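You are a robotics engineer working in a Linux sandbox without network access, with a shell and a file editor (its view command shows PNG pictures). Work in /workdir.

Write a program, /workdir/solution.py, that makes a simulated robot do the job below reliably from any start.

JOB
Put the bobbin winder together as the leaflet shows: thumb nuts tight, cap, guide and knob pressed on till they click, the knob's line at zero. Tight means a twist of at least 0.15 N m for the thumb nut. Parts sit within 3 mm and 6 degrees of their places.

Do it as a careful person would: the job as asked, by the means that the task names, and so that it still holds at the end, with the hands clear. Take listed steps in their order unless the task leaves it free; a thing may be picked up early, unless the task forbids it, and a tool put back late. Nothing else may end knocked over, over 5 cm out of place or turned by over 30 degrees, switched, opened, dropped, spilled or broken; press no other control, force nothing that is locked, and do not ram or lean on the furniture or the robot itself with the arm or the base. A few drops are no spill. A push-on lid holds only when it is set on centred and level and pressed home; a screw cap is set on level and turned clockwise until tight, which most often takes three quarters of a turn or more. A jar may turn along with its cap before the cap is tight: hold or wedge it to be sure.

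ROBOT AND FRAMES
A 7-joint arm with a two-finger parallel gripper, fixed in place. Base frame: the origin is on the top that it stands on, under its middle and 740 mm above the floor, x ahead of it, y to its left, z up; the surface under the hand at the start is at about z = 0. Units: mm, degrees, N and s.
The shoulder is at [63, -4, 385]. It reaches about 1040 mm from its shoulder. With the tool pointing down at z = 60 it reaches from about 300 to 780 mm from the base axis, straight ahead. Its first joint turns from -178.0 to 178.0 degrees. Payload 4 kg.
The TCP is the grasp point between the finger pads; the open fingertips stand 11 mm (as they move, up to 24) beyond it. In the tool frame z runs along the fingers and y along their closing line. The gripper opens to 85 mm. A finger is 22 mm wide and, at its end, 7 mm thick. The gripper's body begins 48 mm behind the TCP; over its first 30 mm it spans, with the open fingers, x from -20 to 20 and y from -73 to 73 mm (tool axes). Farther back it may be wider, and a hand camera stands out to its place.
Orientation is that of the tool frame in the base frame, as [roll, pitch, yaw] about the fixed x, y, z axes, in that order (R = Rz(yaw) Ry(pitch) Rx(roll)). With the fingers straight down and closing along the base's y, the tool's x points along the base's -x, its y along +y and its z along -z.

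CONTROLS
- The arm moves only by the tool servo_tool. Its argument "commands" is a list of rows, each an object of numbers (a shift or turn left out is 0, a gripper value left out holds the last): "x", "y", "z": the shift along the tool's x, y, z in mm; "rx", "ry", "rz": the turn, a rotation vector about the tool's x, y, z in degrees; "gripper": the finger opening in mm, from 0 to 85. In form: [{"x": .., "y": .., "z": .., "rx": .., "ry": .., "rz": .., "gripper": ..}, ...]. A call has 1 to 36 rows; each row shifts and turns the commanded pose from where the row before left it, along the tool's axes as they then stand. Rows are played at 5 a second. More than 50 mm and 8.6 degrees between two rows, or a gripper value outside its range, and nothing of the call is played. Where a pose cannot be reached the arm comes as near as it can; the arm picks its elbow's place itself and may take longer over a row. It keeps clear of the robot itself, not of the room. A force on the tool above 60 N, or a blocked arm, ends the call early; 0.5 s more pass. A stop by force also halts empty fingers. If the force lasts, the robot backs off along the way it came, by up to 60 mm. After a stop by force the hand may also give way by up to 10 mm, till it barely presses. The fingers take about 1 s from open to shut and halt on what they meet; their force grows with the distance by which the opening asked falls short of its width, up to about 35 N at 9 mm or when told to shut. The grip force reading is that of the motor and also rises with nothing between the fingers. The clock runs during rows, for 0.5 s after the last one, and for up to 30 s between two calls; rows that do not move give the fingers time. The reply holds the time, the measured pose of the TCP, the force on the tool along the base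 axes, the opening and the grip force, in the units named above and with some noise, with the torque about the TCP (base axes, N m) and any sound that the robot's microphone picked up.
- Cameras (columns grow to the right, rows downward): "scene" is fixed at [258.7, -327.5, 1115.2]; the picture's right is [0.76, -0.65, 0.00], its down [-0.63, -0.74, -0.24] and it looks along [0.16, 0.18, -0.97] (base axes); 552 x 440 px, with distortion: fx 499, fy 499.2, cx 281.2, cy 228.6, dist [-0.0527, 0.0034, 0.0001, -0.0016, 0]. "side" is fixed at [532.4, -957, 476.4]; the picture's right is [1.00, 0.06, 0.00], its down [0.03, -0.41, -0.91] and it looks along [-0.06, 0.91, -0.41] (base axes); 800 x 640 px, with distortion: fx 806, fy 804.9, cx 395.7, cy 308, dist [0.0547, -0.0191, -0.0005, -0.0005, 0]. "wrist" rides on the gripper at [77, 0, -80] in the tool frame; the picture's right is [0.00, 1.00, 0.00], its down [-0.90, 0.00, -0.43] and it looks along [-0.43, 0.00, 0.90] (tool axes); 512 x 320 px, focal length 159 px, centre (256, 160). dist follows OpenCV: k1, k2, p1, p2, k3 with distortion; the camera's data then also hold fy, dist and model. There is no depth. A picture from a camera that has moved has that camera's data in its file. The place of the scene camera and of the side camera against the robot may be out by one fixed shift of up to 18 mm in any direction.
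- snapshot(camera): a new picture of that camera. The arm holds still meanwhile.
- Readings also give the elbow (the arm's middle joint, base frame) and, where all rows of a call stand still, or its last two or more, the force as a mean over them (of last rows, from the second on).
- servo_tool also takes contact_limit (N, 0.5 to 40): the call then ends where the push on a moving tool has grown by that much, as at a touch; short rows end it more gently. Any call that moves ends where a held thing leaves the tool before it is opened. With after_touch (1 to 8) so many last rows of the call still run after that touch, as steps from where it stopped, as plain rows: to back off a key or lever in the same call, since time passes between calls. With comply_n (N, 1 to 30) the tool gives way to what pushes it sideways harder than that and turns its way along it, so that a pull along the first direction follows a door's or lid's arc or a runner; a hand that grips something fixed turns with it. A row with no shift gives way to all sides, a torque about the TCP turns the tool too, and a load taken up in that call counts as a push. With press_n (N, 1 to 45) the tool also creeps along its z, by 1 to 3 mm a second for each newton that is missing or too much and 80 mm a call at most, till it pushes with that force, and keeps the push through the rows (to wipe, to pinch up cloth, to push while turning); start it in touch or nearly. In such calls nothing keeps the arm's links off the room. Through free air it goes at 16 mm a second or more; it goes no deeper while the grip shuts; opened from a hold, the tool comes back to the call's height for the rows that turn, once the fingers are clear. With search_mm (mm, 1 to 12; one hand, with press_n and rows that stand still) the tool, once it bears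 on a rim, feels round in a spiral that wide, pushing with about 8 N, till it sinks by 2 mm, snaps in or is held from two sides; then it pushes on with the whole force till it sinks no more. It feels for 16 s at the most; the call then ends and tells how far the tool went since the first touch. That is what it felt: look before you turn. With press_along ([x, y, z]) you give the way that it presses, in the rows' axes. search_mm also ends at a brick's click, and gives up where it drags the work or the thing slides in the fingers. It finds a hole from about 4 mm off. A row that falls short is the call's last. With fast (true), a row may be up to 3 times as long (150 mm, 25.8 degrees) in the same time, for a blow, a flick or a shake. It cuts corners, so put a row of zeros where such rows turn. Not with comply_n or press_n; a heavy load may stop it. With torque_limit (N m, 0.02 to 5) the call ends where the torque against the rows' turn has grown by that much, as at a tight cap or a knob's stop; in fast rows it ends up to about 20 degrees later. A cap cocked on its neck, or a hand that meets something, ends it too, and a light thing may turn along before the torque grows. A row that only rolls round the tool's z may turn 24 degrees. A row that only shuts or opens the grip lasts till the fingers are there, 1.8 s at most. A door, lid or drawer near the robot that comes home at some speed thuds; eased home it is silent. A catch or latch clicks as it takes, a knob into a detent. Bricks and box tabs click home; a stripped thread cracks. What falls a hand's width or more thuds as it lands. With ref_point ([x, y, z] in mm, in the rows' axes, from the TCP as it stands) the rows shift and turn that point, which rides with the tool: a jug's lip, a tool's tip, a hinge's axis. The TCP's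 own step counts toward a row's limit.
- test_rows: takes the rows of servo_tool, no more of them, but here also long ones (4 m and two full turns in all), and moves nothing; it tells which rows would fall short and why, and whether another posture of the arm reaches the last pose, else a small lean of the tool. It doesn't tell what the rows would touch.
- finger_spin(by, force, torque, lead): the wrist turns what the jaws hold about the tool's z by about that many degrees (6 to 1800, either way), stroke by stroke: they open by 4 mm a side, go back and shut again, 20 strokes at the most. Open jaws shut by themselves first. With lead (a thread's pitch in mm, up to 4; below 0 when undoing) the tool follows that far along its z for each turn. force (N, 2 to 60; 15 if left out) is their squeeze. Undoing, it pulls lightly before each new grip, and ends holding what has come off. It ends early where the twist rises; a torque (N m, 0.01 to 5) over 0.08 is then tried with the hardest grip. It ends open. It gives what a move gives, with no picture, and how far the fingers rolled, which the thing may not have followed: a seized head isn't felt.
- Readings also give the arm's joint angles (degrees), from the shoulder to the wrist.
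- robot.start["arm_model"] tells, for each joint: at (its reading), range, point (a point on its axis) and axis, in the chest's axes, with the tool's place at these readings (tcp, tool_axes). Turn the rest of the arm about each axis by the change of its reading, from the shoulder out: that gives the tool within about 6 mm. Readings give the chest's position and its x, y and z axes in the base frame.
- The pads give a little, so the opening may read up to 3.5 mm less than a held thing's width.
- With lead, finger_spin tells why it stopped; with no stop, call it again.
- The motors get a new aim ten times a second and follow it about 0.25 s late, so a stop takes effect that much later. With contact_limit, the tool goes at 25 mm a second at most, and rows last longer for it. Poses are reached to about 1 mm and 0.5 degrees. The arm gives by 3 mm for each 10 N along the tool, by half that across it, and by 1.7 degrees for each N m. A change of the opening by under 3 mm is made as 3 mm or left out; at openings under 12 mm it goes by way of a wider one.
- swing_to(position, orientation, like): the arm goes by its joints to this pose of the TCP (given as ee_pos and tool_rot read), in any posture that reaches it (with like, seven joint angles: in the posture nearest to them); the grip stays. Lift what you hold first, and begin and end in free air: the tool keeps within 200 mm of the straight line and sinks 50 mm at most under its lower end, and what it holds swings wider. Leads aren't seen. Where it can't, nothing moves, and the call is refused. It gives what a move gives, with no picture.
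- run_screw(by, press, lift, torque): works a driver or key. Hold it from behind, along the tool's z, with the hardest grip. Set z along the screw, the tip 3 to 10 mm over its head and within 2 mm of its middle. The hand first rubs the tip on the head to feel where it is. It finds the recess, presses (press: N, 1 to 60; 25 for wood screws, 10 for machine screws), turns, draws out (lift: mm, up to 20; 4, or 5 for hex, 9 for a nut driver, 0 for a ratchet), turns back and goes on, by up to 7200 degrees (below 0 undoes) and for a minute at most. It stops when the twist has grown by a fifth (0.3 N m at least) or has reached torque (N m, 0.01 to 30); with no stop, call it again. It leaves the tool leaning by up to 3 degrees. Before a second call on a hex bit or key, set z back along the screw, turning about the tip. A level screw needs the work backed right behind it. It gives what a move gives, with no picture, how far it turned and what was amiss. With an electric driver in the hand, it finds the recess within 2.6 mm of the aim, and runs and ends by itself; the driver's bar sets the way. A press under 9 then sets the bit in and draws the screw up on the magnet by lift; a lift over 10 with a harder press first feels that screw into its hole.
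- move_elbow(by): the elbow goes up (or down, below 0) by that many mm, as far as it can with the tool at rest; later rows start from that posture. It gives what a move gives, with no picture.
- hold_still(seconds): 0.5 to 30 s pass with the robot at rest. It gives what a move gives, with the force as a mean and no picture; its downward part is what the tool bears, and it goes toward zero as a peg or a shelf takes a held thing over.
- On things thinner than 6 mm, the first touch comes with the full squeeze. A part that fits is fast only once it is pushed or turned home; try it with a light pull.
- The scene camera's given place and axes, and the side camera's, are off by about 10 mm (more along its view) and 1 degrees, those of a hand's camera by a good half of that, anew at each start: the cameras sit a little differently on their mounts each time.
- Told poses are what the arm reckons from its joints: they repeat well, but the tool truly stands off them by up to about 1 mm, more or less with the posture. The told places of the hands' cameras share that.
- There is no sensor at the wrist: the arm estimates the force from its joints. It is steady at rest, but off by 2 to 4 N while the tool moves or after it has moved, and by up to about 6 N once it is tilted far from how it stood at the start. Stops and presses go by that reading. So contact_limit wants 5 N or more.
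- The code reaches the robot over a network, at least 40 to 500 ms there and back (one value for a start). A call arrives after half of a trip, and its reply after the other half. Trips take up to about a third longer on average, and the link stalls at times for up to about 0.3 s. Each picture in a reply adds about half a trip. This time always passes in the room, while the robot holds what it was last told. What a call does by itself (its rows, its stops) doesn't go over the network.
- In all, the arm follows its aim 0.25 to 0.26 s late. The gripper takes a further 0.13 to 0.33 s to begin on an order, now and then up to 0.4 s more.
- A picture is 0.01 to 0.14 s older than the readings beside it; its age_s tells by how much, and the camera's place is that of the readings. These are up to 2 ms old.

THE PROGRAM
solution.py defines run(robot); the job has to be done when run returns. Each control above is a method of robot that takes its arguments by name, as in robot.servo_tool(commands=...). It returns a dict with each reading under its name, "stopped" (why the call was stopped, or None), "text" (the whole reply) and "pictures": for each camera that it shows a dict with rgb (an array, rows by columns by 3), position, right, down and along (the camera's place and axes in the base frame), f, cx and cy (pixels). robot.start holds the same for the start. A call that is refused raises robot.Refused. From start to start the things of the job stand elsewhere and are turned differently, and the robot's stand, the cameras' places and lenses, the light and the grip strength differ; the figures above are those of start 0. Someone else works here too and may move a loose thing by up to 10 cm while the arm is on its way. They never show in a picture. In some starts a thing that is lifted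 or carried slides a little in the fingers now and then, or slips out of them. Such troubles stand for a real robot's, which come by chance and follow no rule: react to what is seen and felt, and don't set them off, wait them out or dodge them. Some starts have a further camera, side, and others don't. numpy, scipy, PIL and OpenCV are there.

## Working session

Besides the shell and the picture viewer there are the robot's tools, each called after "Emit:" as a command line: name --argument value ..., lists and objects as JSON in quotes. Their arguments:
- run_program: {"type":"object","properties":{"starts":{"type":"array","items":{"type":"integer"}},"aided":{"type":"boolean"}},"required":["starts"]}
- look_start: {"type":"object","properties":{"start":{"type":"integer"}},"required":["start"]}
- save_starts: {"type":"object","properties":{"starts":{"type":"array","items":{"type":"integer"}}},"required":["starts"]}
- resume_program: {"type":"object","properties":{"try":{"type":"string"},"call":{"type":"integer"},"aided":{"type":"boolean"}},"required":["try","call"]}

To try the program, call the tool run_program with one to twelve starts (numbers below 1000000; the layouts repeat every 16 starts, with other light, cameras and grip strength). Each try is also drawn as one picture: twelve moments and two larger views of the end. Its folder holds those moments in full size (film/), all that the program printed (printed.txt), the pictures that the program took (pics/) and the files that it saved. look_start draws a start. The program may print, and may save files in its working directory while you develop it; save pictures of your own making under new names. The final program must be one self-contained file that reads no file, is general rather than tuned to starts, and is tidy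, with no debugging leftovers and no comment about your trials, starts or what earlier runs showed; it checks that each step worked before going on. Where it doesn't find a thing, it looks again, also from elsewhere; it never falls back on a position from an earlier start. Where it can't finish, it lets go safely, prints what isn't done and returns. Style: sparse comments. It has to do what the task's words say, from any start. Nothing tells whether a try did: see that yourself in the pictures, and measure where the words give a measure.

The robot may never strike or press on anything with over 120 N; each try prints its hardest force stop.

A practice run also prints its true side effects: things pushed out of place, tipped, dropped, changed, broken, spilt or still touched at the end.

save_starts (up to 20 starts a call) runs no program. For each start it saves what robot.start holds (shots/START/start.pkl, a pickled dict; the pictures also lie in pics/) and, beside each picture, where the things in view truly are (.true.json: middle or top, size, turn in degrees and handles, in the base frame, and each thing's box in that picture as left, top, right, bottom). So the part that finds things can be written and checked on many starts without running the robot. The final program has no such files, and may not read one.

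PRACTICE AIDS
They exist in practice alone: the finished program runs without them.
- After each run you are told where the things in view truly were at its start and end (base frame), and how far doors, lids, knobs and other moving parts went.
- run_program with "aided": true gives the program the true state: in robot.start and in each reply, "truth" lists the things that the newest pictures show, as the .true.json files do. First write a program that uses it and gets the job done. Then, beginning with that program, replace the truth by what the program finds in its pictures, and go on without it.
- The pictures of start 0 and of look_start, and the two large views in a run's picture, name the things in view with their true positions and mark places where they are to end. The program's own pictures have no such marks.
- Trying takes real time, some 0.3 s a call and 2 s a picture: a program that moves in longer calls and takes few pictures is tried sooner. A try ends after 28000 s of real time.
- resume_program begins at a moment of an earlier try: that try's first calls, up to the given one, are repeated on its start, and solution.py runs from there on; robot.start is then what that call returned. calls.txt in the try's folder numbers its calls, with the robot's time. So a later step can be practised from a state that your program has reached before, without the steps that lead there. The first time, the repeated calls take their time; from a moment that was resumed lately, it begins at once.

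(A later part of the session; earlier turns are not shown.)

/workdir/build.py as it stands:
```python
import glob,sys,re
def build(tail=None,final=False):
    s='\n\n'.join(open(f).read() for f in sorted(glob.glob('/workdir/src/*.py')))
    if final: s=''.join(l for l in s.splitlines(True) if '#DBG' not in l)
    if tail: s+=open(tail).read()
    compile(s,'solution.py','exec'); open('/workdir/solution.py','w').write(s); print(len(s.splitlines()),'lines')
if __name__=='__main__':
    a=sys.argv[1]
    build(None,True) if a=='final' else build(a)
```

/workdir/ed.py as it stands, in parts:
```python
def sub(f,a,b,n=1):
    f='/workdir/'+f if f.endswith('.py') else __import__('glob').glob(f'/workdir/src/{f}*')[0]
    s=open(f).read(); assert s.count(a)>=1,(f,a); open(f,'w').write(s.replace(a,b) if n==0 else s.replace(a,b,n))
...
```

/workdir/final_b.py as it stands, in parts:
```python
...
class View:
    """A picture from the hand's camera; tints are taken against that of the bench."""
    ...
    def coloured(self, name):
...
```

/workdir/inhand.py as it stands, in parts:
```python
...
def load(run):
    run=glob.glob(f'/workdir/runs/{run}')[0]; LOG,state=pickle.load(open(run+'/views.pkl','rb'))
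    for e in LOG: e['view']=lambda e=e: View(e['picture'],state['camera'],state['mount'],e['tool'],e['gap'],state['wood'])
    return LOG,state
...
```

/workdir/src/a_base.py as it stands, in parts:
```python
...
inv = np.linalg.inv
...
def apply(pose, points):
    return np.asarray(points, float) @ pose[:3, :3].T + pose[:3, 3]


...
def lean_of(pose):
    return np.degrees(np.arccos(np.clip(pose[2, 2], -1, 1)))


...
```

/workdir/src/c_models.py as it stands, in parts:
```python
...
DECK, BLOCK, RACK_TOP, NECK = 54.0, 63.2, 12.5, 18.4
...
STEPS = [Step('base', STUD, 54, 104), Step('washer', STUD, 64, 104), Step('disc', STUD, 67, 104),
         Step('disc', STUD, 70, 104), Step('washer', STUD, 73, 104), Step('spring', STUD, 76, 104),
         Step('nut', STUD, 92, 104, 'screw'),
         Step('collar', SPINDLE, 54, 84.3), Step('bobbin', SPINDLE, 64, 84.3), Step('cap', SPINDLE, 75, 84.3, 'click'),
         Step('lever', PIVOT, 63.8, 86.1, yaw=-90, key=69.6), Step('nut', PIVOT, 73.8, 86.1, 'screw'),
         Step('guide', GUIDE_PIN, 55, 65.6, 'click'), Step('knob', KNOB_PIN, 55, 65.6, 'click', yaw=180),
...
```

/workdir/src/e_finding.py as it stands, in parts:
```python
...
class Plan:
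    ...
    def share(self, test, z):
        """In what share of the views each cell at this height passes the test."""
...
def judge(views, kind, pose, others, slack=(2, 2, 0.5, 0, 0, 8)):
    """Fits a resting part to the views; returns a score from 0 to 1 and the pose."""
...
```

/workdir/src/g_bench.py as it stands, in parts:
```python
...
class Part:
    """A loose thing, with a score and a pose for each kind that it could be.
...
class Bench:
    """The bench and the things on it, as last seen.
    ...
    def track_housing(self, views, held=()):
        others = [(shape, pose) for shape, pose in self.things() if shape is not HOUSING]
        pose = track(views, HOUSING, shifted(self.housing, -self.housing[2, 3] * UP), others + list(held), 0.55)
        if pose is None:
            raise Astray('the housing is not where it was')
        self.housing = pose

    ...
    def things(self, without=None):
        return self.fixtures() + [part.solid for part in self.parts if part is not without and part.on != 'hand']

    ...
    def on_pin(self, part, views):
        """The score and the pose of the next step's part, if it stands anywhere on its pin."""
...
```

```bash
cd /workdir && cat src/j_job.py
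```

```text
# ---------------------------------------------------------------- the work

SQUASH = 8.0
TRIES = 30


class Grasp:
    """A part between the fingers; hold is its pose in the tool's frame."""

    def __init__(self, hand, part, hold, width):
        self.hand, self.part, self.kind, self.width = hand, part, part.kind, width
        self.shape = part.kind.shape
        if part.kind.soft and width > 0.8 * part.kind.width:
            self.shape, hold = SQUEEZED_PAD, hold @ frame(yaw=heading(hold[1]) - 90)
        self.hold = self.taken = hold

    @property
    def pose(self):
        return self.hand.tool @ self.hold

    def has_gone(self, stopped):
        if self.kind.soft:
            return self.hand.reply['gripper_force'] < 0.6
        return 'left the tool' in str(stopped) or self.hand.gap < 0.5 * self.width

    def measure(self, view, others=()):
        """Finds how the part now sits: as it was taken, unless its outline is no longer there.

        One picture tells little about distance, so a part that has slid is sought along gravity.
        """
        kind, shape, tool = self.kind, self.shape, view.tool
        before = tool @ self.taken
        sight = apply(before, kind.centre) - view.eye
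        across = np.cross(tool[:3, 1], sight) / norm(sight)
        down = np.cross(tool[:3, 1], np.cross(tool[:3, 1], UP))
        slide = down / norm(down) if abs(down @ across) > 0.3 else across
        pivot = np.clip(apply(inv(self.taken), [0, 0, fingertip(self.width) - 4]), *kind.core_range)

        def fitted(pose, way, swing):
            axes = np.c_[way, tool[:3, 1], np.cross(way, tool[:3, 1])]
            pose = refine([view], shape, pose, (0.7, 0.5, 0.1, 0.2, swing, 0.3), axes=axes, pivot=pivot)[0]
            return pose, outer_agreement(view, shape, pose)

        pose, quality = fitted(before, across, 0.3)
        hinge = frame(apply(before, pivot), tool[:3, :3])
        shifts = np.arange(-12, 14.1, 0.7)[:, None] * slide
        swung = [best_shift([view], shape, hinge @ frame(rotation=turn([0, angle, 0])) @ inv(hinge) @ before, shifts)
                 for angle in range(-32, 33, 4)]
        fits = [fitted(guess, slide, 2) for guess, _ in sorted(swung, key=lambda guess: -guess[1])[:4]]
        fits.append(fitted(best_shift([view], shape, before, shifts)[0], slide, 0.3))
        slid, better = max(fits, key=lambda fit: fit[1] - 0.015 * min(apart(before, fit[0])[1], 10))
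        off = lambda p: np.r_[(apply(p, pivot) - apply(before, pivot)) @ tool[:3, :3], turn_of(inv(tool) @ p @ inv(self.taken))[1]].round(1)  #DBG
        print('   measure', round(quality, 2), off(pose), '|', round(better, 2), off(slid), 'SLID' * bool(quality < 0.5 and better > 0.6 and better > quality + 0.2), truth_of(JOB[0], kind, before))  #DBG
        if quality < 0.5 and better > 0.6 and better > quality + 0.2:
            pose, quality, self.taken = slid, better, inv(tool) @ slid
        if kind.lined:
            spin = frame(yaw=heading((inv(pose) @ by_its_line([view], pose, others))[:, 0]))
            pose, self.taken = pose @ spin, self.taken @ spin
        self.hold = inv(tool) @ pose
        if kind.soft and quality * colour_match(view, kind, pose) < 0.1:
            raise Lost('the part is no longer seen between the fingers')
        return quality


class Job:
    """Takes the parts one by one and fits them."""

    def __init__(self, robot):
        self.hand, self.bench = Hand(robot), Bench()
        self.scout = Scout(self.hand, self.bench)
        self.grasp, self.way_out, self.opening = None, [], 85.0

    def go(self, move):
        """Swings to where a move begins."""
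        load = self.grasp and (self.grasp.kind.shape, self.grasp.hold)
        try:
            self.hand.travel(move.there[0][0], move.joints, self.scout.space(), load)
        except NoWay:
            self.scout.dead_ends.append(move.tool)
            raise

    def withdraw(self):
        way, self.way_out = self.way_out, []
        if way:
            self.hand.glide(*between(self.hand.aim, way[0], 10, np.inf)[:2], *way)

    def plan(self, part, method, *arguments):
        plans = (method(Planner(self.scout, part, fine), *arguments) for fine in (False, True))
        return next(filter(None, plans), None)

    def reach_for(self, step):
        """Brings the open hand over a part for this step; returns the part and how to take it."""
        hand, bench = self.hand, self.bench
        for attempt in range(6):
            if not bench.candidates():
                raise Trouble('it is not where it was seen')
            plans = ((part, self.plan(part, Planner.pick, step)) for part in bench.candidates())
            part, pick = next((plan for plan in plans if plan[1]), (bench.candidates()[0], None))
            planned = part.pose
            if pick is None and attempt and part.on == 'nothing' and not part.stirred:
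                self.draw_out(part)
            if part.on == 'pin' and (pick is None or part.stirred):
                part.stirred = True
                break
            if pick is None or part.stirred:
                views = self.scout.close_views(part, 3)
                (bench.settle if part.on == 'nothing' else bench.review)(part, views)
                bench.scan(views)
                continue
            print(step.kind.name, 't', hand.reply['time'], part.on, part.centre.round(), 'lean', lean_of(part.pose).round(), 'tilt', np.degrees(np.arcsin(pick.tool[2, 0])).round(), 'cost', round(pick.cost, 1), 'stage' * (pick.stance is not None))  #DBG
            hand.grip(pick.opening)
            self.go(pick)
            views = [hand.look()]
            bench.review(part, views)
            bench.scan(views)
            if part in bench.candidates() and not part.stirred:
                if np.less(apart(planned, part.pose, part.kind.centre), (8, 12)).all():
                    return part, pick.carried(part.pose @ inv(planned))
            else:
                self.scout.dead_ends.append(pick.tool)
        raise Trouble('there is no way to take it')

    def draw_out(self, part):
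        """Drags a part away from what keeps the fingers from it."""
        hand, move = self.hand, self.plan(part, Planner.drag)
        print('   drag', move and (move.back[0][1] - move.tool)[:3, 3].round(), move and move.tool[2, :3].round(2))  #DBG
        if move is None:
            return
        hand.grip(0)
        self.go(move)
        start, end, clear = move.back[0]
        self.way_out, self.opening, part.stirred = [move.there[0][0]], 0, True
        hand.glide(backed(start, 8), step=5, contact_limit=8)
        if apart(hand.tool, start)[0] < 10:
            hand.glide(start, step=1.5, contact_limit=6)
            hand.press_down(7, 0.6)
            rows = rows_through([start, *between(start, end, 3, 6)])
            hand.call('servo_tool', commands=rows, press_n=7, press_along=(-start[2, :3]).tolist())
            part.put(shifted(part.pose, 0.8 * (end - start)[:3, 3]), 'nothing')
            self.way_out = [shifted(hand.tool, 8 * UP), clear]
        self.withdraw()
        hand.grip(60)

    def take(self, part, pick):
        hand, kind, planned = self.hand, part.kind, part.pose
        self.way_out, self.opening = [pick.there[0][0]], pick.opening
        part.misses, part.stirred = part.misses + 1, part.on == 'pin'
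        self.scout.dead_ends.append(pick.tool)
        views = [hand.view]
        if hand.glide(backed(pick.tool, BACK_OFF - 10), backed(pick.tool, 4), step=5, contact_limit=8):
            raise Trouble('the fingers met something')
        views.append(hand.look())
        others, slack = self.bench.things(part), (2, 2, 0.6, 0, 0, 4 * (part.on != 'rack'))
        score, pose = refit(views, kind, planned, others, 4 if part.on == 'nothing' else 0, slack)
        near = refine(views[1:], kind.shape, pose, (0.3, 0.3, 0, 0, 0, 0), others)[1]
        print('   near', round(near, 2), (pose[:3, 3] - planned[:3, 3]).round(1), pose[2, 3].round(1), truth_of(self, kind, pose))  #DBG
        in_sight = outlines(views[1:], kind.shape, pose, others)
        if in_sight and near < 0.3 and (part.misses < 3 or Part(part.options).kind is not kind):
            part.stirred = part.on != 'rack'
            raise Trouble('the part has moved')
        if not kind.flips and part.on == 'nothing' and part.misses < 3:
            part.stirred = refit(views, kind, kind.flipped(pose), others, 6, slack)[0] > score + 0.08
            if part.stirred:
                raise Trouble('the part lies the other way round')
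        pick = pick.carried(pose @ inv(planned))
        hand.glide(pick.tool, step=1.5, contact_limit=8)
        # The fingers ride over a thin ring that lies flat, unless they are held down.
        if part.flat:
            hand.press_down(12, 1.6)
            hand.grip(pick.width - 5)
        hand.grip(pick.width - SQUASH if kind.soft else 0)
        if kind.soft:
            hand.calm_fingers()
        hold = inv(hand.tool) @ pick.pose
        if part.flat:
            hand.glide(shifted(hand.tool, 0.5 * max(hand.reply['contact_force'][2], 0) * UP), step=2)
        slack = hand.reply['gripper_force'] < 3 and not kind.soft
        if slack or not -3.8 - SQUASH * kind.soft < hand.gap - pick.width < 3:
            raise Trouble('the part is not between the fingers')
        part.misses, part.stirred = part.misses - 1, False
        part.put(pick.pose, 'hand')
        self.grasp = Grasp(hand, part, shifted(hold, [0, -apply(hold, kind.shape.middle)[1], 0]), pick.width)
        hand.holding, self.way_out = self.grasp, pick.back[0][1:]

    def lift(self, socket):
        """Lifts the held part clear; socket is its pose in the rack, if it stands deep in that."""
        hand, grasp, start = self.hand, self.grasp, self.hand.tool
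        if hand.glide(self.way_out[0], step=4, contact_limit=15):
            raise Trouble('the part does not come away')
        held = [(grasp.shape, grasp.pose)]
        if socket is not None and self.bench.rack_has_followed([hand.look()], grasp.pose @ inv(socket), held):
            hand.glide(start, step=2, contact_limit=8)
            self.let_go(socket, 'rack')
            raise Trouble('the rack came up with the part')
        self.withdraw()

    def let_go(self, pose, on):
        hand = self.hand
        self.grasp.part.put(pose, on)
        self.grasp, self.way_out = None, [backed(hand.tool, BACK_OFF)]
        hand.grip(self.opening)
        self.withdraw()

    def set_down(self, step, stance):
        hand, grasp = self.hand, self.grasp
        place = self.plan(grasp.part, Planner.staging, step, grasp.hold, grasp.width, stance)
        if place is None:
            raise Trouble('there is no place to set it down')
        self.go(place)
        grasp.measure(hand.look())
        self.opening = place.opening
        hand.glide(shifted(place.pose, 8 * UP) @ inv(grasp.hold), step=5, contact_limit=8)
        hand.glide(shifted(place.pose, -2 * UP) @ inv(grasp.hold), step=1, contact_limit=6)
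        grasp.part.stirred = stance[2, 2] < 0.7 or lean_of(grasp.part.pose) > 10
        self.let_go(grasp.kind.resting(place.pose[:3, :3], apply(grasp.pose, grasp.kind.centre) * [1, 1, 0]), 'nothing')

    def sight(self, step):
        """Measures the held part and its seat in one picture; returns the pose of the seat."""
        view, grasp, bench = self.hand.look(), self.grasp, self.bench
        grasp.measure(view, bench.fixtures())
        held = [(grasp.kind.shape, grasp.pose)]
        bench.track_housing([view], held)
        return bench.housing @ step.seat

    def hover(self, step):
        """Brings the held part over its pin; returns the move that fits it."""
        grasp = self.grasp
        for _ in range(4):
            hold, housing = grasp.hold, self.bench.housing
            place = self.plan(grasp.part, Planner.fitting, step, hold, grasp.width)
            if place is None:
                break
            try:
                self.go(place)
            except NoWay:
                continue
            self.sight(step)
            changes = np.array([apart(hold, grasp.hold), apart(housing, self.bench.housing)])
            if (changes < [4, 5]).all():
                return place
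        raise Trouble('the part cannot be fitted as it is held')

    def height(self):
        """How high the foot of the held part is over that of the housing."""
        return self.grasp.pose[2, 3] - self.bench.housing[2, 3]

    def offset(self, step):
        """How far the foot of the held part is beside the step's pin."""
        return norm((inv(self.bench.housing @ step.seat) @ self.grasp.pose)[:2, 3])

    def in_line(self, step, pose, height):
        """The pose on the step's pin, at this height, that is turned most like the given one."""
        seat, period = self.bench.housing @ step.seat, step.kind.period
        yaw = heading((inv(seat) @ pose)[:, 0])
        return seat @ frame((height - step.height) * UP, yaw=round(yaw / period) * period if period else yaw)

    def lower(self, height, step, force):
        return self.hand.glide(shifted(self.hand.aim, (height - self.height()) * UP), step=step, contact_limit=force)

    def thread(self, step):
        """Gets the held part on to its pin, or into its socket; returns how low the fingers may take it."""
        hand, grasp, kind = self.hand, self.grasp, step.kind
        place = self.hover(step)
        lowest = step.height + (inv(self.bench.housing @ step.seat) @ place.pose)[2, 3]
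        self.opening = place.opening

        def at(height):
            return self.in_line(step, place.pose, height) @ frame(yaw=twist) @ inv(grasp.hold)

        for twist in np.array([0, 2.5, -2.5, 0, 5, -5]) * kind.square:
            hand.glide(at(step.entry + 9), step=5, contact_limit=8)
            self.sight(step)
            self.way_out = [at(step.entry + HOVER)]
            err = turn([0, 0, np.random.rand() * 360]) @ [AIM_ERROR, 0, 0]; at0 = at; at = lambda h: shifted(at0(h), err)  #DBG
            hand.glide(at(step.entry + 6), at(step.entry + 3), step=3, contact_limit=8)
            hand.glide(at(step.threaded - 1.5), step=1.5, contact_limit=6)
            at = at0  #DBG
            print('   enter', twist, 'BLOCKED' * bool(hand.reply['stopped']), round(self.height() - step.entry, 1), 'off', (inv(self.bench.housing @ step.seat) @ grasp.pose)[:2, 3].round(1), 'F', hand.reply['contact_force'])  #DBG
            if kind.soft and self.height() < step.entry - 1.5:
                return lowest
            if self.height() > max(step.threaded, step.entry - 5) and not kind.soft:
                hand.press_down(8, 1, search_mm=4)
                print('   felt', round(self.height() - step.entry, 1), 'off', (inv(self.bench.housing @ step.seat) @ grasp.pose)[:2, 3].round(1), hand.reply['stopped'], hand.reply['text'].splitlines()[-2:])  #DBG
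            if self.height() < step.threaded + 0.5 and self.offset(step) < 4.3:
                return lowest
            hand.glide(shifted(hand.tool, (step.entry + 9 - self.height()) * UP), step=4)
        raise Trouble('the part does not go on')

    def seat(self, step, lowest):
        """Takes a threaded part down as far as it goes freely."""
        if step.kind.soft:
            # Squeezed felt binds on the pin; eased, it slides down by itself.
            self.hand.grip(self.grasp.width - SQUASH + 3.2)
            self.lower(max(self.height() - 8, lowest), 2, 8)
            return False
        if self.height() > lowest + 4:
            self.lower(lowest + 3, 4, 10)
        if self.height() > lowest + 5:
            self.hand.press_down(10, 1, search_mm=2)
        if self.height() > lowest:
            self.lower(lowest - 1, 1, 6)
        quality = self.grasp.measure(self.hand.look())
        off = (inv(self.bench.housing @ step.seat) @ self.grasp.pose)[:3, 3]  #DBG
        print('   down', round(self.height(), 1), 'want', round(lowest, 1), off.round(1), round(quality, 2))  #DBG
        return step.height - 2.5 < self.height() < lowest + 2.5 and self.offset(step) < 3 and quality > 0.35

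    def press_home(self):
        """Presses the held part on till it clicks; returns whether it has."""
        hand = self.hand
        for force in (20, 30, 40):
            if not hand.clicked and not self.bench.fast:
                hand.press_down(force, 3)
                print('   press', force, hand.clicked, self.grasp.pose[2, 3].round(1))  #DBG
        hand.glide(shifted(hand.tool, 0.08 * max(hand.reply['contact_force'][2], 0) * UP), step=1)
        return hand.clicked or self.bench.fast

    def tighten(self):
        """Spins the held nut down; returns whether it has taken the twist."""
        hand = self.hand
        hand.holding = None
        for _ in range(6):
            stopped = hand.call('finger_spin', by=900, force=15, torque=0.25, lead=1.0)
            print('   spun', stopped, hand.tool[:3, 3], [l for l in hand.reply['text'].splitlines() if 'rolled' in l])  #DBG
            if stopped:
                return 'torque asked' in stopped
        return False

    def advance(self, step):
        """Takes the part for this step and brings it one stage on."""
        hand, bench = self.hand, self.bench
        part, pick = self.reach_for(step)
        on_pin, hand.clicked, lowest = part.on == 'pin', False, step.height
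        socket = part.pose if part.on == 'rack' and part.kind.square else None
        self.take(part, pick)
        bench.retakes += on_pin
        if not on_pin:
            bench.fast = False
            self.lift(socket)
            self.grasp.measure(hand.look())
            self.scout.dead_ends.pop()
            if pick.stance is not None:
                return self.set_down(step, pick.stance)
            lowest = self.thread(step)
        elif step.fit != 'screw':
            self.sight(step)
            aligned = self.in_line(step, self.grasp.pose, self.height())
            hand.glide(aligned @ inv(self.grasp.hold), step=1, contact_limit=12)
        if step.fit == 'loose':
            bench.fast = self.seat(step, lowest)
            if not (bench.fast or on_pin or step.kind.soft or step.height - 7 < self.height() < step.entry - 5.5):
                raise Trouble('the part has stayed at the tip of its pin, or has missed it')
        elif step.fit == 'click':
            bench.fast = self.press_home()
        elif on_pin:
            bench.fast = self.tighten()
        else:
            self.lower(step.entry - 8, 1, 6)
        self.let_go(part.pose if step.fit == 'screw' and on_pin else self.grasp.pose, 'pin')
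        part.stirred, views = True, [hand.look()]
        bench.track_housing(views)
        bench.inspect(part, views, glance=True)

    def recover(self, trouble):
        """Gets the hand empty and into free air."""
        hand, bench, grasp = self.hand, self.bench, self.grasp
        if isinstance(trouble, Lost):
            bench.parts.remove(grasp.part)
            self.grasp, below = None, grasp.pose[:3, 3] * [1, 1, 0]
            self.withdraw()
            hand.grip(60)
            hand.wait(2)
            bench.scan([hand.look()])
            self.scout.search(below)
        elif grasp:
            self.withdraw()
            self.set_down(bench.steps[0], np.eye(3) if grasp.pose[2, 2] > 0.7 else grasp.pose[:3, :3])
            grasp.part.stirred = True
        else:
            hand.grip(self.opening)
            self.withdraw()
        if isinstance(trouble, Astray):
            self.scout.look_over_housing()

    def do_next(self):
        bench, trouble, searches = self.bench, None, 0
        for _ in range(TRIES):
            part = next(iter(bench.candidates()), None)
            checkpoint(self) if trouble is None else None  #DBG
            try:
                if trouble:
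                    trouble = self.recover(trouble)
                elif part and part.on == 'pin' and part.stirred:
                    bench.inspect(part, self.scout.close_views(part, 3))
                    if not bench.candidates():
                        self.scout.search(part.centre)
                elif part:
                    self.advance(bench.steps[0])
                elif (searches := searches + 1) < 6:
                    self.scout.search(repeat=searches - 1)
            except Trouble as error:
                print('   TROUBLE', self.hand.reply['time'], error)  #DBG
                trouble = error
            if not trouble and bench.tick_off():
                return
        raise trouble or Trouble('it does not go home' if bench.candidates() else 'it was not found')

    def assemble(self):
        if not self.bench.surveyed:
            self.scout.survey()
            self.scout.search()
            self.bench.surveyed = True
        while self.bench.steps:
            self.do_next()

    def retire(self):
        """Puts down what may still be held and takes the hand clear."""
        hand = self.hand
        hand.holding = None
        if self.grasp:
            hand.glide(shifted(hand.tool, -self.grasp.pose[2, 3] * UP), step=5, contact_limit=6)
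            self.let_go(self.grasp.pose, 'nothing')
        hand.grip(self.opening)
        self.withdraw()
        hand.glide(shifted(hand.tool, 60 * UP), step=10, contact_limit=10)


def run(robot):
    job = Job(robot)
    try:
        job.assemble()
    except Exception as trouble:  # Whatever went wrong, the hand is to end empty and clear.
        print(f'Stopped: {trouble}.')
    job.retire()
    left = [step.kind.name for step in job.bench.steps]
    print(f'Not done: {", ".join(left)}.' if left else 'The bobbin winder is assembled.')
```

```bash
cd /workdir && grep -n "def judge" -A28 src/e_finding.py && grep -n "def colour_match" -A25 src/*.py && grep -n "bobbin" src/*.py | head -20 && grep -n "PLAIN" src/*.py | head
```

```text
262:def judge(views, kind, pose, others, slack=(2, 2, 0.5, 0, 0, 8)):
263-    """Fits a resting part to the views; returns a score from 0 to 1 and the pose."""
264-    round_and_upright = not kind.period and abs(pose[2, 2]) > 0.99
265-    slack = (*slack[:5], 0 if round_and_upright else slack[5])
266-    pose, quality = refine(views, kind.shape, pose, slack, others, (2, 1.5, 1, 1), pivot=kind.centre)
267-    if kind.lined and quality > 0.5:
268-        pose = by_its_line(views, pose, others)
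269-    # Colour cannot tell which way round a part lies; its ends have to.
270-    ways = [pose, kind.flipped(pose)] if kind.blind and abs(pose[2, 2]) < 0.5 else [pose]
271-    colours = [max(colour_match(view, kind, way) for way in ways) * ends_match(view, kind, pose) for view in views]
272-    return quality * np.mean(colours), pose
273-
274-
275-def refit(views, kind, pose, others, reach, slack):
276-    """The better of two fits: from this pose, and from the likeliest one within reach of it."""
277-    starts = pose, best_shift(views, kind.shape, pose, level_grid(reach, 1), others)[0]
278-    return max((judge(views, kind, start, others, slack) for start in starts), key=lambda fit: fit[0])
279-
280-
281-def guesses_near(views, kind, stance, spot, reach, others=()):
282-    """For each turn of a part that rests so near the spot, its likeliest pose and a rough score."""
283-    period = (180 if kind.flips and kind.period < 360 else 360) if stance == 'lying' else kind.period
284-    shifts = level_grid(reach, max(0.9 * views[0].grain(spot), 1.2))
285-    poses = [kind.resting(turn([0, 0, yaw]) @ kind.stances[stance], spot)
286-             for yaw in np.arange(0, max(period, 1), 8 if kind.shape.radius > 50 else 15)]
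287-    return [best_shift(views, kind.shape, pose, shifts, others) for pose in poses]
288-
289-
290-def best_of(guesses, count, views, kind, others, *slack):
src/e_finding.py:194:def colour_match(view, kind, pose):
src/e_finding.py-195-    """From 0 to 1: whether the part's colour fills its outline and ends there."""
src/e_finding.py-196-    family, core = view.coloured('plain' if kind.colour in PLAIN else kind.colour), apply(pose, kind.core)
src/e_finding.py-197-    if core[:, 2].min() > DECK - 8:
src/e_finding.py-198-        return min(1.0, 0.15 + view.share(family | view.coloured('glare'), core) / 0.6)
src/e_finding.py-199-    body = view.mask([(kind.shape, pose)])
src/e_finding.py-200-    rim = grown(body, 3) & ~grown(body, 1) & ~view.covered
src/e_finding.py-201-    fill = view.share(view.coloured(kind.colour) | view.coloured('glare'), core)
src/e_finding.py-202-    if kind.colour == 'black':
src/e_finding.py-203-        # Sheen turns black to grey.
src/e_finding.py-204-        fill = max(fill, 0.35 * view.share(family, core))
src/e_finding.py-205-    alike = abs(np.log((view.light + 10) / (np.median(sample(view.light, view.project(core))) + 10))) < 0.35
src/e_finding.py-206-    spill = (family & alike)[rim].mean() if rim.any() else 1.0
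src/e_finding.py-207-    return min(1.0, 0.15 + fill / 0.6) * (1 - spill) ** 2
src/e_finding.py-208-
src/e_finding.py-209-
src/e_finding.py-210-def ends_match(view, kind, pose):
src/e_finding.py-211-    """For a part with a blind hole: 1 unless that hole, or the guide's neck, shows at the wrong end."""
src/e_finding.py-212-    if not kind.blind or view.grain(pose[:3, 3]) > 1.5:
src/e_finding.py-213-        return 1.0
src/e_finding.py-214-    eye = apply(inv(pose), view.eye)
src/e_finding.py-215-    end, side = np.clip(eye[2], 0, kind.height), np.cross(UP, eye - kind.centre) / norm(eye - kind.centre)
src/e_finding.py-216-    if kind.name == 'guide' and norm(side) > 0.7 and pose[2, 3] < DECK - 8:
src/e_finding.py-217-        flanks = np.outer([6.4, -6.4], side / norm(side))
src/e_finding.py-218-        neck, body = (sample(view.tint[..., 1], view.project(apply(pose, flanks + z * UP))).mean()
src/e_finding.py-219-                      for z in (NECK, kind.height - NECK))
src/a_base.py:1:"""Assembles the bobbin winder in the order of its leaflet.
src/c_models.py:102:    Kind('bobbin', 'grey', turned((12.7, 0), (12.7, 0.8), (5, 0.8), (5, 10.1), (12.7, 10.1), (12.7, 10.9), bore=3.1),
src/c_models.py:135:         Step('collar', SPINDLE, 54, 84.3), Step('bobbin', SPINDLE, 64, 84.3), Step('cap', SPINDLE, 75, 84.3, 'click'),
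src/e_finding.py:352:    return 0.25 < area / size < (9 if kind.name == 'bobbin' else 3)
src/j_job.py:435:    print(f'Not done: {", ".join(left)}.' if left else 'The bobbin winder is assembled.')
src/c_models.py:89:PLAIN = ('black', 'grey', 'white')
src/e_finding.py:196:    family, core = view.coloured('plain' if kind.colour in PLAIN else kind.colour), apply(pose, kind.core)
src/e_finding.py:301:        if kind.colour != colour and not (colour == 'plain' and kind.colour in PLAIN):
src/g_bench.py:195:            alike = len(colours) == 1 or colours <= set(PLAIN)
```

```bash
cd /workdir && grep -h "on pin" runs/05[236]_*/printed.txt | grep False | head -60; grep -h "on pin" runs/0[45]*/printed.txt | wc -l
```

```text
0
```

```bash
cd /workdir && ls runs | tail -5; ls -d runs/056* | head -3; ls $(ls -d runs/056* | head -1); sed -n 85,145p src/c_models.py; grep -n "def coloured" -A22 src/d_vision.py
```

```text
062_start273
062_start274
062_start275
062_start276
063_start274
runs/056_start241
runs/056_start242
runs/056_start243
calls.txt
film
film.png
log.txt
pics
printed.txt
solution.py
state_00171.4.pkl
state_00222.8.pkl
state_00264.5.pkl
state_00304.9.pkl
state_00349.1.pkl
state_00393.5.pkl
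state_00444.8.pkl
state_00492.4.pkl
state_00507.3.pkl
state_00705.4.pkl
state_00755.9.pkl
state_00806.7.pkl
state_00859.2.pkl
state_00909.7.pkl
state_00927.3.pkl
state_00963.1.pkl
state_00978.5.pkl
state_01191.9.pkl
state_01234.4.pkl
state_01304.8.pkl
state_01371.3.pkl
state_01390.9.pkl
state_01423.6.pkl
state_01439.2.pkl
state_01484.9.pkl
state_01503.4.pkl
state_01551.2.pkl
state_01606.5.pkl
state_01659.2.pkl
trace.txt
views.pkl


SQUEEZED_PAD = Shape([Piece(circle(26, 0) * [1, 0.88, 1], circle(26, 9) * [1, 0.88, 1], True, 'all')],
                     [circle(4.7, 9) * [1, 0.88, 1]])
PLAIN = ('black', 'grey', 'white')
NOSE = np.array([[37.2, -7.3, 0], [51.5, -2.8, 0], [51.5, 2.8, 0], [37.2, 7.3, 0]])
WIRE = [piece for s in (1, -1) for piece in box(*sorted((11 * s, 59 * s)), -1.5, 1.5, 21.5, 24.5, 'outline')
        + lathe((7.5, 21.5), (7.5, 24.5), at=(66 * s, 0))]
KINDS = {kind.name: kind for kind in (
    Kind('base', 'green', ring(16.3, 9.9, 3.6), 33, flips=True),
    Kind('washer', 'red', ring(12.25, 2.7, 3.8, 'outline'), 24.5, tips=-4.5, flips=True),
    Kind('disc', 'grey', ring(14.45, 2.9, 3.9, 'outline'), 30, tips=-4.5, flips=True),
    Kind('spring', 'black', turned((10, 0), (10, 2), (9, 2), (9, 13.8), (10, 13.8), (10, 15.8), bore=3.7), 20,
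         flips=True),
    Kind('nut', 'yellow', turned((7.1, 0), (7.1, 4.5), (11, 4.5), (12.2, 5.6), (12.2, 12.7), (11, 13.8),
                                 bore=3, under=(3.9, 6.8)), 24.5, tips=3),
    Kind('collar', 'black', ring(14.2, 9.4, 3.5), 29, flips=True),
    Kind('bobbin', 'grey', turned((12.7, 0), (12.7, 0.8), (5, 0.8), (5, 10.1), (12.7, 10.1), (12.7, 10.9), bore=3.1),
         25, tips=0.5, flips=True),
    Kind('cap', 'blue', turned((7.85, 0), (7.85, 12.4), (5.55, 16.1), bore=5.5, under=(3.9, 7.5)), 16),
    Kind('lever', 'red', Shape(box(-10.8, 37.2, -7.85, 7.85, 0, 9.8)
                               + [Piece(NOSE + 2.3 * UP, NOSE + 7.7 * UP, False, 'all')],
                               [circle(3.3, 9.8), circle(2.3, 9.8, (24, 0))]), 16, 360, True, flips=True),
    Kind('guide', 'white', Shape(lathe((7.3, 0), (7.3, 14.6), (5.1, NECK), (7.3, 22.1), (7.3, 25.4), (5, 27.2)),
                                 [circle(2.7, 0)]), 15, tips=2),
    Kind('knob', 'black', Shape(lathe((14.25, 0), (14.25, 16), (13.3, 17.6)),
                                [rectangle(0.5, 13, -1.3, 1.3, 17.9), circle(3.9, 0), circle(13.9, 0)]), 28.5, 360),
    Kind('pad', 'grey', ring(26.7, 8.5, 4.6), 53.5, tips=2.5, flips=True, soft=True),
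    Kind('holder', 'yellow', turned((13.25, 0), (10.8, 41.5), bore=4.2, under=(4.8,)), 24, tips=18),
    Kind('cone', 'purple', turned((26.3, 0), (26.3, 7.5), (23.9, 7.5), (19.7, 81.7), (14.3, 88.6), (11.2, 88.6),
                                  (10.75, 100), bore=8), 43, tips=50),
    Kind('mast', 'grey', Shape(post(5.9, 0, 150)), 12, 90, True, tips=105, flips=True),
    Kind('bar', 'green', Shape(post(10.85, 0, 26.6) + WIRE, [square(7, 0)]), 22, 180, True, tips=7))}


class Step:
    """Where a part goes in the housing's frame.

    entry: the top of the pin or socket that takes it. key: the top of a second pin that sets its turn.
    """

    def __init__(self, name, at, seat, entry, fit='loose', yaw=0.0, key=None):
        self.kind, self.entry, self.fit = KINDS[name], entry, fit
        self.seat, self.height = frame([*at, seat], yaw=yaw), seat
        self.threaded = entry - 4.5 if key is None else key - 3


STEPS = [Step('base', STUD, 54, 104), Step('washer', STUD, 64, 104), Step('disc', STUD, 67, 104),
         Step('disc', STUD, 70, 104), Step('washer', STUD, 73, 104), Step('spring', STUD, 76, 104),
         Step('nut', STUD, 92, 104, 'screw'),
         Step('collar', SPINDLE, 54, 84.3), Step('bobbin', SPINDLE, 64, 84.3), Step('cap', SPINDLE, 75, 84.3, 'click'),
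         Step('lever', PIVOT, 63.8, 86.1, yaw=-90, key=69.6), Step('nut', PIVOT, 73.8, 86.1, 'screw'),
         Step('guide', GUIDE_PIN, 55, 65.6, 'click'), Step('knob', KNOB_PIN, 55, 65.6, 'click', yaw=180),
         Step('pad', CONE_PIN, 54, 116.1), Step('holder', CONE_PIN, 63, 116.1), Step('cone', CONE_PIN, 63, 116.1),
         Step('mast', SOCKET, 54, 77.1), Step('bar', SOCKET, 186, 204)]
48:    def coloured(self, name):
49-        if not self.colours:
50-            red, blue, wood = self.tint[..., 0], self.tint[..., 1], self.wood.astype(np.float32)
51-            usual = np.median(self.light[self.wood]) if self.wood.any() else self.light.mean()
52-            near, weight = (cv2.blur(image, (41, 41)) for image in (self.light * wood, wood))
53-            light = self.light * (weight + 0.01) / (near + 0.01 * usual)
54-            plain = (blue > 0.13) & (blue < 0.45) & (red > -0.3) & (red < 0.1)
55-            green = self.smooth[..., 1]
56-            self.colours = {'red': (red > 0.27) & (blue > -0.12), 'green': (red < -0.27) & (blue < 0.33),
57-                            'blue': (blue > 0.45) & (red < -0.12), 'purple': (blue > 0.42) & (red > -0.08),
58-                            'yellow': (blue < -0.27) | ((light > 1.3) & (blue < 0.1) & ~self.wood),
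59-                            'black': plain & (light < 0.62), 'grey': plain & (light > 0.45),
60-                            'white': plain & (light > 0.85), 'plain': plain,
61-                            'glare': green > max(0.91 * green.max(), 190)}
62-        return self.colours[name]
63-
64-    def share(self, mask, points):
65-        return sample(mask.astype(np.float32), self.project(points)).mean()
66-
67-    def moved(self, tool):
68-        """The same camera with the hand elsewhere, to tell what it would show."""
69-        view = copy.copy(self)
70-        view.pose, view.tool = tool @ inv(self.tool) @ self.pose, tool
```

```bash
cd /workdir && cat > t78.py <<'EOF'
"""t78.py: black share and foot of on-pin fits of the bobbin, absent and present"""
exec(open('/workdir/rb.py').read())
import builtins; P0=builtins.print; print=lambda *a,**k: None
n=int(sys.argv[1]); out={0:[],1:[]}
for run in sorted(glob.glob('/workdir/runs/05[236]_*/views.pkl'))[::int(sys.argv[2])]:
    LOG,s=pickle.load(open(run,'rb'))
    for there in (0,1):
        b=Bench(); b.housing=s['housing']; b.steps=STEPS[n:]; b.mounted=[(t.kind,t.seat) for t in STEPS[:n]]
        seat=b.housing@STEPS[n].seat; kind=STEPS[n].kind
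        E=[e for e in LOG if e['step']==n-1+there][-1:]
        vs=[View(e['picture'],s['camera'],s['mount'],e['tool'],e['gap'],s['wood']) for e in E]
        try: b.track_housing(vs)
        except Trouble: continue
        seat=b.housing@STEPS[n].seat
        part=Part({kind:(0,seat)},'pin')
        q,p=b.on_pin(part,vs); v=vs[0]; core=apply(p,kind.core)
        h=judge(vs,kind,seat,b.things(part),(0.5,0.5,1.5,0,0,4))[0]
        out[there].append((round(float(q),2),round(float(h),2),round(float((inv(seat)@p)[2,3]),1),int(lean_of(p)),round(float(apply(inv(seat)@p,kind.body)[:,2].min()),1),round(float(v.share(v.coloured('black'),core)),2),round(float(v.share(v.coloured('grey')|v.coloured('glare'),core)),2)))
for k in out:
    P0('present' if k else 'absent', 'score home z lean foot black grey')
    for o in sorted(out[k])[::-1]: P0('  ',o)
EOF
OMP_NUM_THREADS=1 timeout 500 python t78.py 8 1
```

```text
absent score home z lean foot black grey
   (0.88, 0.55, 9.9, 16, 6.4, 0.7, 0.37)
   (0.87, 0.56, 9.3, 15, 6.0, 0.71, 0.38)
   (0.75, 0.19, -2.0, 17, -5.7, 1.0, 0.03)
   (0.72, 0.15, -2.1, 15, -5.6, 1.0, 0.0)
   (0.71, 0.42, -0.4, 9, -2.5, 1.0, 0.1)
   (0.69, 0.25, -1.9, 15, -5.4, 1.0, 0.07)
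   (0.69, 0.17, -1.5, 17, -5.2, 1.0, 0.05)
   (0.67, 0.41, 0.4, 15, -3.0, 0.9, 0.24)
   (0.65, 0.15, -2.6, 16, -6.1, 1.0, 0.0)
   (0.64, 0.11, -2.1, 16, -5.7, 0.96, 0.06)
   (0.63, 0.44, 0.2, 14, -2.9, 0.77, 0.31)
   (0.63, 0.37, 0.2, 15, -3.2, 0.73, 0.48)
   (0.61, 0.09, -2.0, 16, -5.6, 1.0, 0.04)
   (0.6, 0.12, -2.2, 16, -5.8, 1.0, 0.0)
   (0.6, 0.08, -2.6, 15, -6.1, 1.0, 0.0)
   (0.57, 0.09, -2.3, 16, -5.8, 1.0, 0.0)
   (0.56, 0.56, -1.1, 0, -1.1, 0.62, 0.49)
   (0.56, 0.56, -1.8, 0, -1.8, 0.65, 0.47)
   (0.56, 0.22, -1.9, 17, -5.7, 0.99, 0.05)
   (0.55, 0.13, -2.2, 17, -5.9, 1.0, 0.06)
   (0.45, 0.16, -2.4, 16, -6.0, 1.0, 0.02)
   (0.31, 0.09, -1.5, 17, -5.3, 1.0, 0.0)
   (0.26, 0.1, 5.8, 6, 4.5, 0.84, 0.27)
   (0.26, 0.07, 19.7, 13, 16.8, 0.0, 0.99)
   (0.25, 0.25, -1.2, 0, -1.2, 0.71, 0.47)
   (0.24, 0.24, 0.7, 0, 0.7, 0.91, 0.26)
   (0.22, 0.22, -0.3, 0, -0.3, 0.83, 0.4)
   (0.2, 0.2, 1.5, 0, 1.5, 0.97, 0.14)
   (0.18, 0.18, 0.8, 0, 0.8, 0.99, 0.06)
   (0.17, 0.17, 0.7, 0, 0.7, 0.97, 0.09)
   (0.17, 0.17, -0.2, 0, -0.2, 0.97, 0.07)
   (0.16, 0.16, 2.2, 0, 2.2, 0.93, 0.19)
   (0.16, 0.16, -0.4, 0, -0.4, 0.99, 0.1)
   (0.12, 0.12, 0.1, 0, 0.1, 0.98, 0.15)
   (0.11, 0.11, 0.6, 0, 0.6, 0.97, 0.07)
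   (0.09, 0.09, -0.5, 0, -0.5, 0.99, 0.1)
present score home z lean foot black grey
   (0.92, 0.92, -0.4, 0, -0.4, 0.18, 0.9)
   (0.91, 0.91, -0.9, 0, -0.9, 0.1, 0.99)
   (0.9, 0.9, -0.1, 0, -0.1, 0.42, 0.75)
   (0.89, 0.89, -0.5, 0, -0.5, 0.36, 0.85)
   (0.87, 0.87, -0.9, 0, -0.9, 0.78, 0.9)
   (0.86, 0.86, -0.4, 0, -0.4, 0.5, 0.71)
   (0.84, 0.84, -0.4, 0, -0.4, 0.96, 0.8)
   (0.84, 0.84, -0.7, 0, -0.7, 0.93, 0.81)
   (0.84, 0.84, -1.0, 0, -1.0, 0.29, 0.87)
   (0.83, 0.83, -0.4, 0, -0.4, 0.17, 0.97)
   (0.83, 0.83, -0.8, 0, -0.8, 0.37, 0.71)
   (0.82, 0.82, 0.3, 0, 0.3, 0.33, 0.82)
   (0.82, 0.82, -0.3, 0, -0.3, 0.91, 0.33)
   (0.81, 0.81, -0.7, 0, -0.7, 0.85, 0.8)
   (0.81, 0.81, -0.8, 0, -0.8, 0.54, 0.95)
   (0.8, 0.8, -0.1, 0, -0.1, 0.0, 1.0)
   (0.8, 0.8, -1.0, 0, -1.0, 0.3, 0.9)
   (0.79, 0.79, 0.2, 0, 0.2, 0.37, 0.76)
   (0.79, 0.79, 0.2, 0, 0.2, 0.29, 0.88)
   (0.79, 0.79, -0.1, 0, -0.1, 0.34, 0.71)
   (0.78, 0.78, -1.2, 0, -1.2, 0.97, 0.86)
   (0.77, 0.77, 0.5, 0, 0.5, 0.33, 0.72)
   (0.77, 0.77, 0.0, 0, 0.0, 0.08, 0.95)
   (0.76, 0.76, -1.4, 0, -1.4, 0.0, 1.0)
   (0.76, 0.6, 5.0, 8, 3.1, 0.05, 0.96)
   (0.75, 0.75, 0.5, 0, 0.5, 0.1, 0.95)
   (0.74, 0.74, 0.5, 0, 0.5, 0.22, 0.89)
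   (0.73, 0.73, 0.3, 0, 0.3, 0.39, 0.85)
   (0.72, 0.72, 0.8, 0, 0.8, 0.0, 1.0)
   (0.72, 0.72, -0.2, 0, -0.2, 0.3, 0.95)
   (0.69, 0.69, 0.3, 0, 0.3, 0.47, 0.85)
   (0.68, 0.68, 0.8, 0, 0.8, 0.07, 1.0)
   (0.68, 0.68, 0.7, 0, 0.7, 0.0, 1.0)
   (0.66, 0.49, 4.1, 8, 2.2, 0.04, 1.0)
   (0.64, 0.64, 0.6, 0, 0.6, 0.0, 1.0)
   (0.64, 0.64, 0.3, 0, 0.3, 0.02, 1.0)
```

```bash
cd /workdir && cp -r src src_old13 && cat ed.py | head -20 && python - <<'EOF'
from ed import *
sub('e',"""    if core[:, 2].min() > DECK - 8:
        return min(1.0, 0.15 + view.share(family | view.coloured('glare'), core) / 0.6)
""","""    if core[:, 2].min() > DECK - 8:
        # The black collar has much the same outline as the bobbin that goes on it.
        family = view.coloured('grey') if kind.name == 'bobbin' else family
        return min(1.0, 0.15 + view.share(family | view.coloured('glare'), core) / 0.6)
""")
EOF
OMP_NUM_THREADS=1 timeout 500 python t78.py 8 1 | awk 'NR<=12 || NR>=64 || /present/'
```

```text
def sub(f,a,b,n=1):
    f='/workdir/'+f if f.endswith('.py') else __import__('glob').glob(f'/workdir/src/{f}*')[0]
    s=open(f).read(); assert s.count(a)>=1,(f,a); open(f,'w').write(s.replace(a,b) if n==0 else s.replace(a,b,n))
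def span(f,a,b,new):
    """replace from a up to (not including) b; b None = end"""
    f='/workdir/'+f if f.endswith('.py') else __import__('glob').glob(f'/workdir/src/{f}*')[0]
    s=open(f).read(); i=s.index(a); j=len(s) if b is None else s.index(b,i+1); open(f,'w').write(s[:i]+new+s[j:])
absent score home z lean foot black grey
   (0.69, 0.46, 9.3, 15, 6.0, 0.71, 0.38)
   (0.68, 0.45, 9.9, 16, 6.4, 0.7, 0.37)
   (0.6, 0.36, 0.2, 15, -3.2, 0.73, 0.48)
   (0.54, 0.54, -1.1, 0, -1.1, 0.62, 0.49)
   (0.53, 0.53, -1.8, 0, -1.8, 0.65, 0.47)
   (0.29, 0.29, -2.0, 0, -2.0, 0.76, 0.31)
   (0.26, 0.04, 10.9, 5, 9.7, 0.79, 0.44)
   (0.26, 0.03, 22.6, 13, 19.6, 0.0, 1.0)
   (0.26, 0.02, 19.7, 13, 16.8, 0.0, 0.99)
   (0.25, 0.07, 13.4, 7, 11.6, 0.76, 0.48)
   (0.24, 0.05, 12.1, 8, 10.3, 0.82, 0.39)
present score home z lean foot black grey
   (0.74, 0.74, 0.5, 0, 0.5, 0.22, 0.89)
   (0.73, 0.73, 0.3, 0, 0.3, 0.39, 0.85)
   (0.72, 0.72, 0.8, 0, 0.8, 0.0, 1.0)
   (0.72, 0.72, -0.2, 0, -0.2, 0.3, 0.95)
   (0.69, 0.69, 0.3, 0, 0.3, 0.47, 0.85)
   (0.68, 0.68, 0.8, 0, 0.8, 0.07, 1.0)
   (0.68, 0.68, 0.7, 0, 0.7, 0.0, 1.0)
   (0.66, 0.49, 4.1, 8, 2.2, 0.04, 1.0)
   (0.64, 0.64, 0.6, 0, 0.6, 0.0, 1.0)
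   (0.64, 0.64, 0.3, 0, 0.3, 0.02, 1.0)
   (0.58, 0.58, -0.3, 0, -0.3, 0.91, 0.33)
```

```bash
cd /workdir && python build.py final && wc -l solution.py && awk 'length>120' solution.py | wc -l && python -m pyflakes solution.py 2>&1 | head; grep -n "print(" solution.py; grep -n "truth\|DBG\|open(" solution.py | head; cp solution.py final_c.py
```

```text
2485 lines
2485 solution.py
0
python3.13: No module named pyflakes
1225:    def footprint(self):
1619:        self.home = hand.footprint()
2482:        print(f'Stopped: {trouble}.')
2485:    print(f'Not done: {", ".join(left)}.' if left else 'The bobbin winder is assembled.')
```

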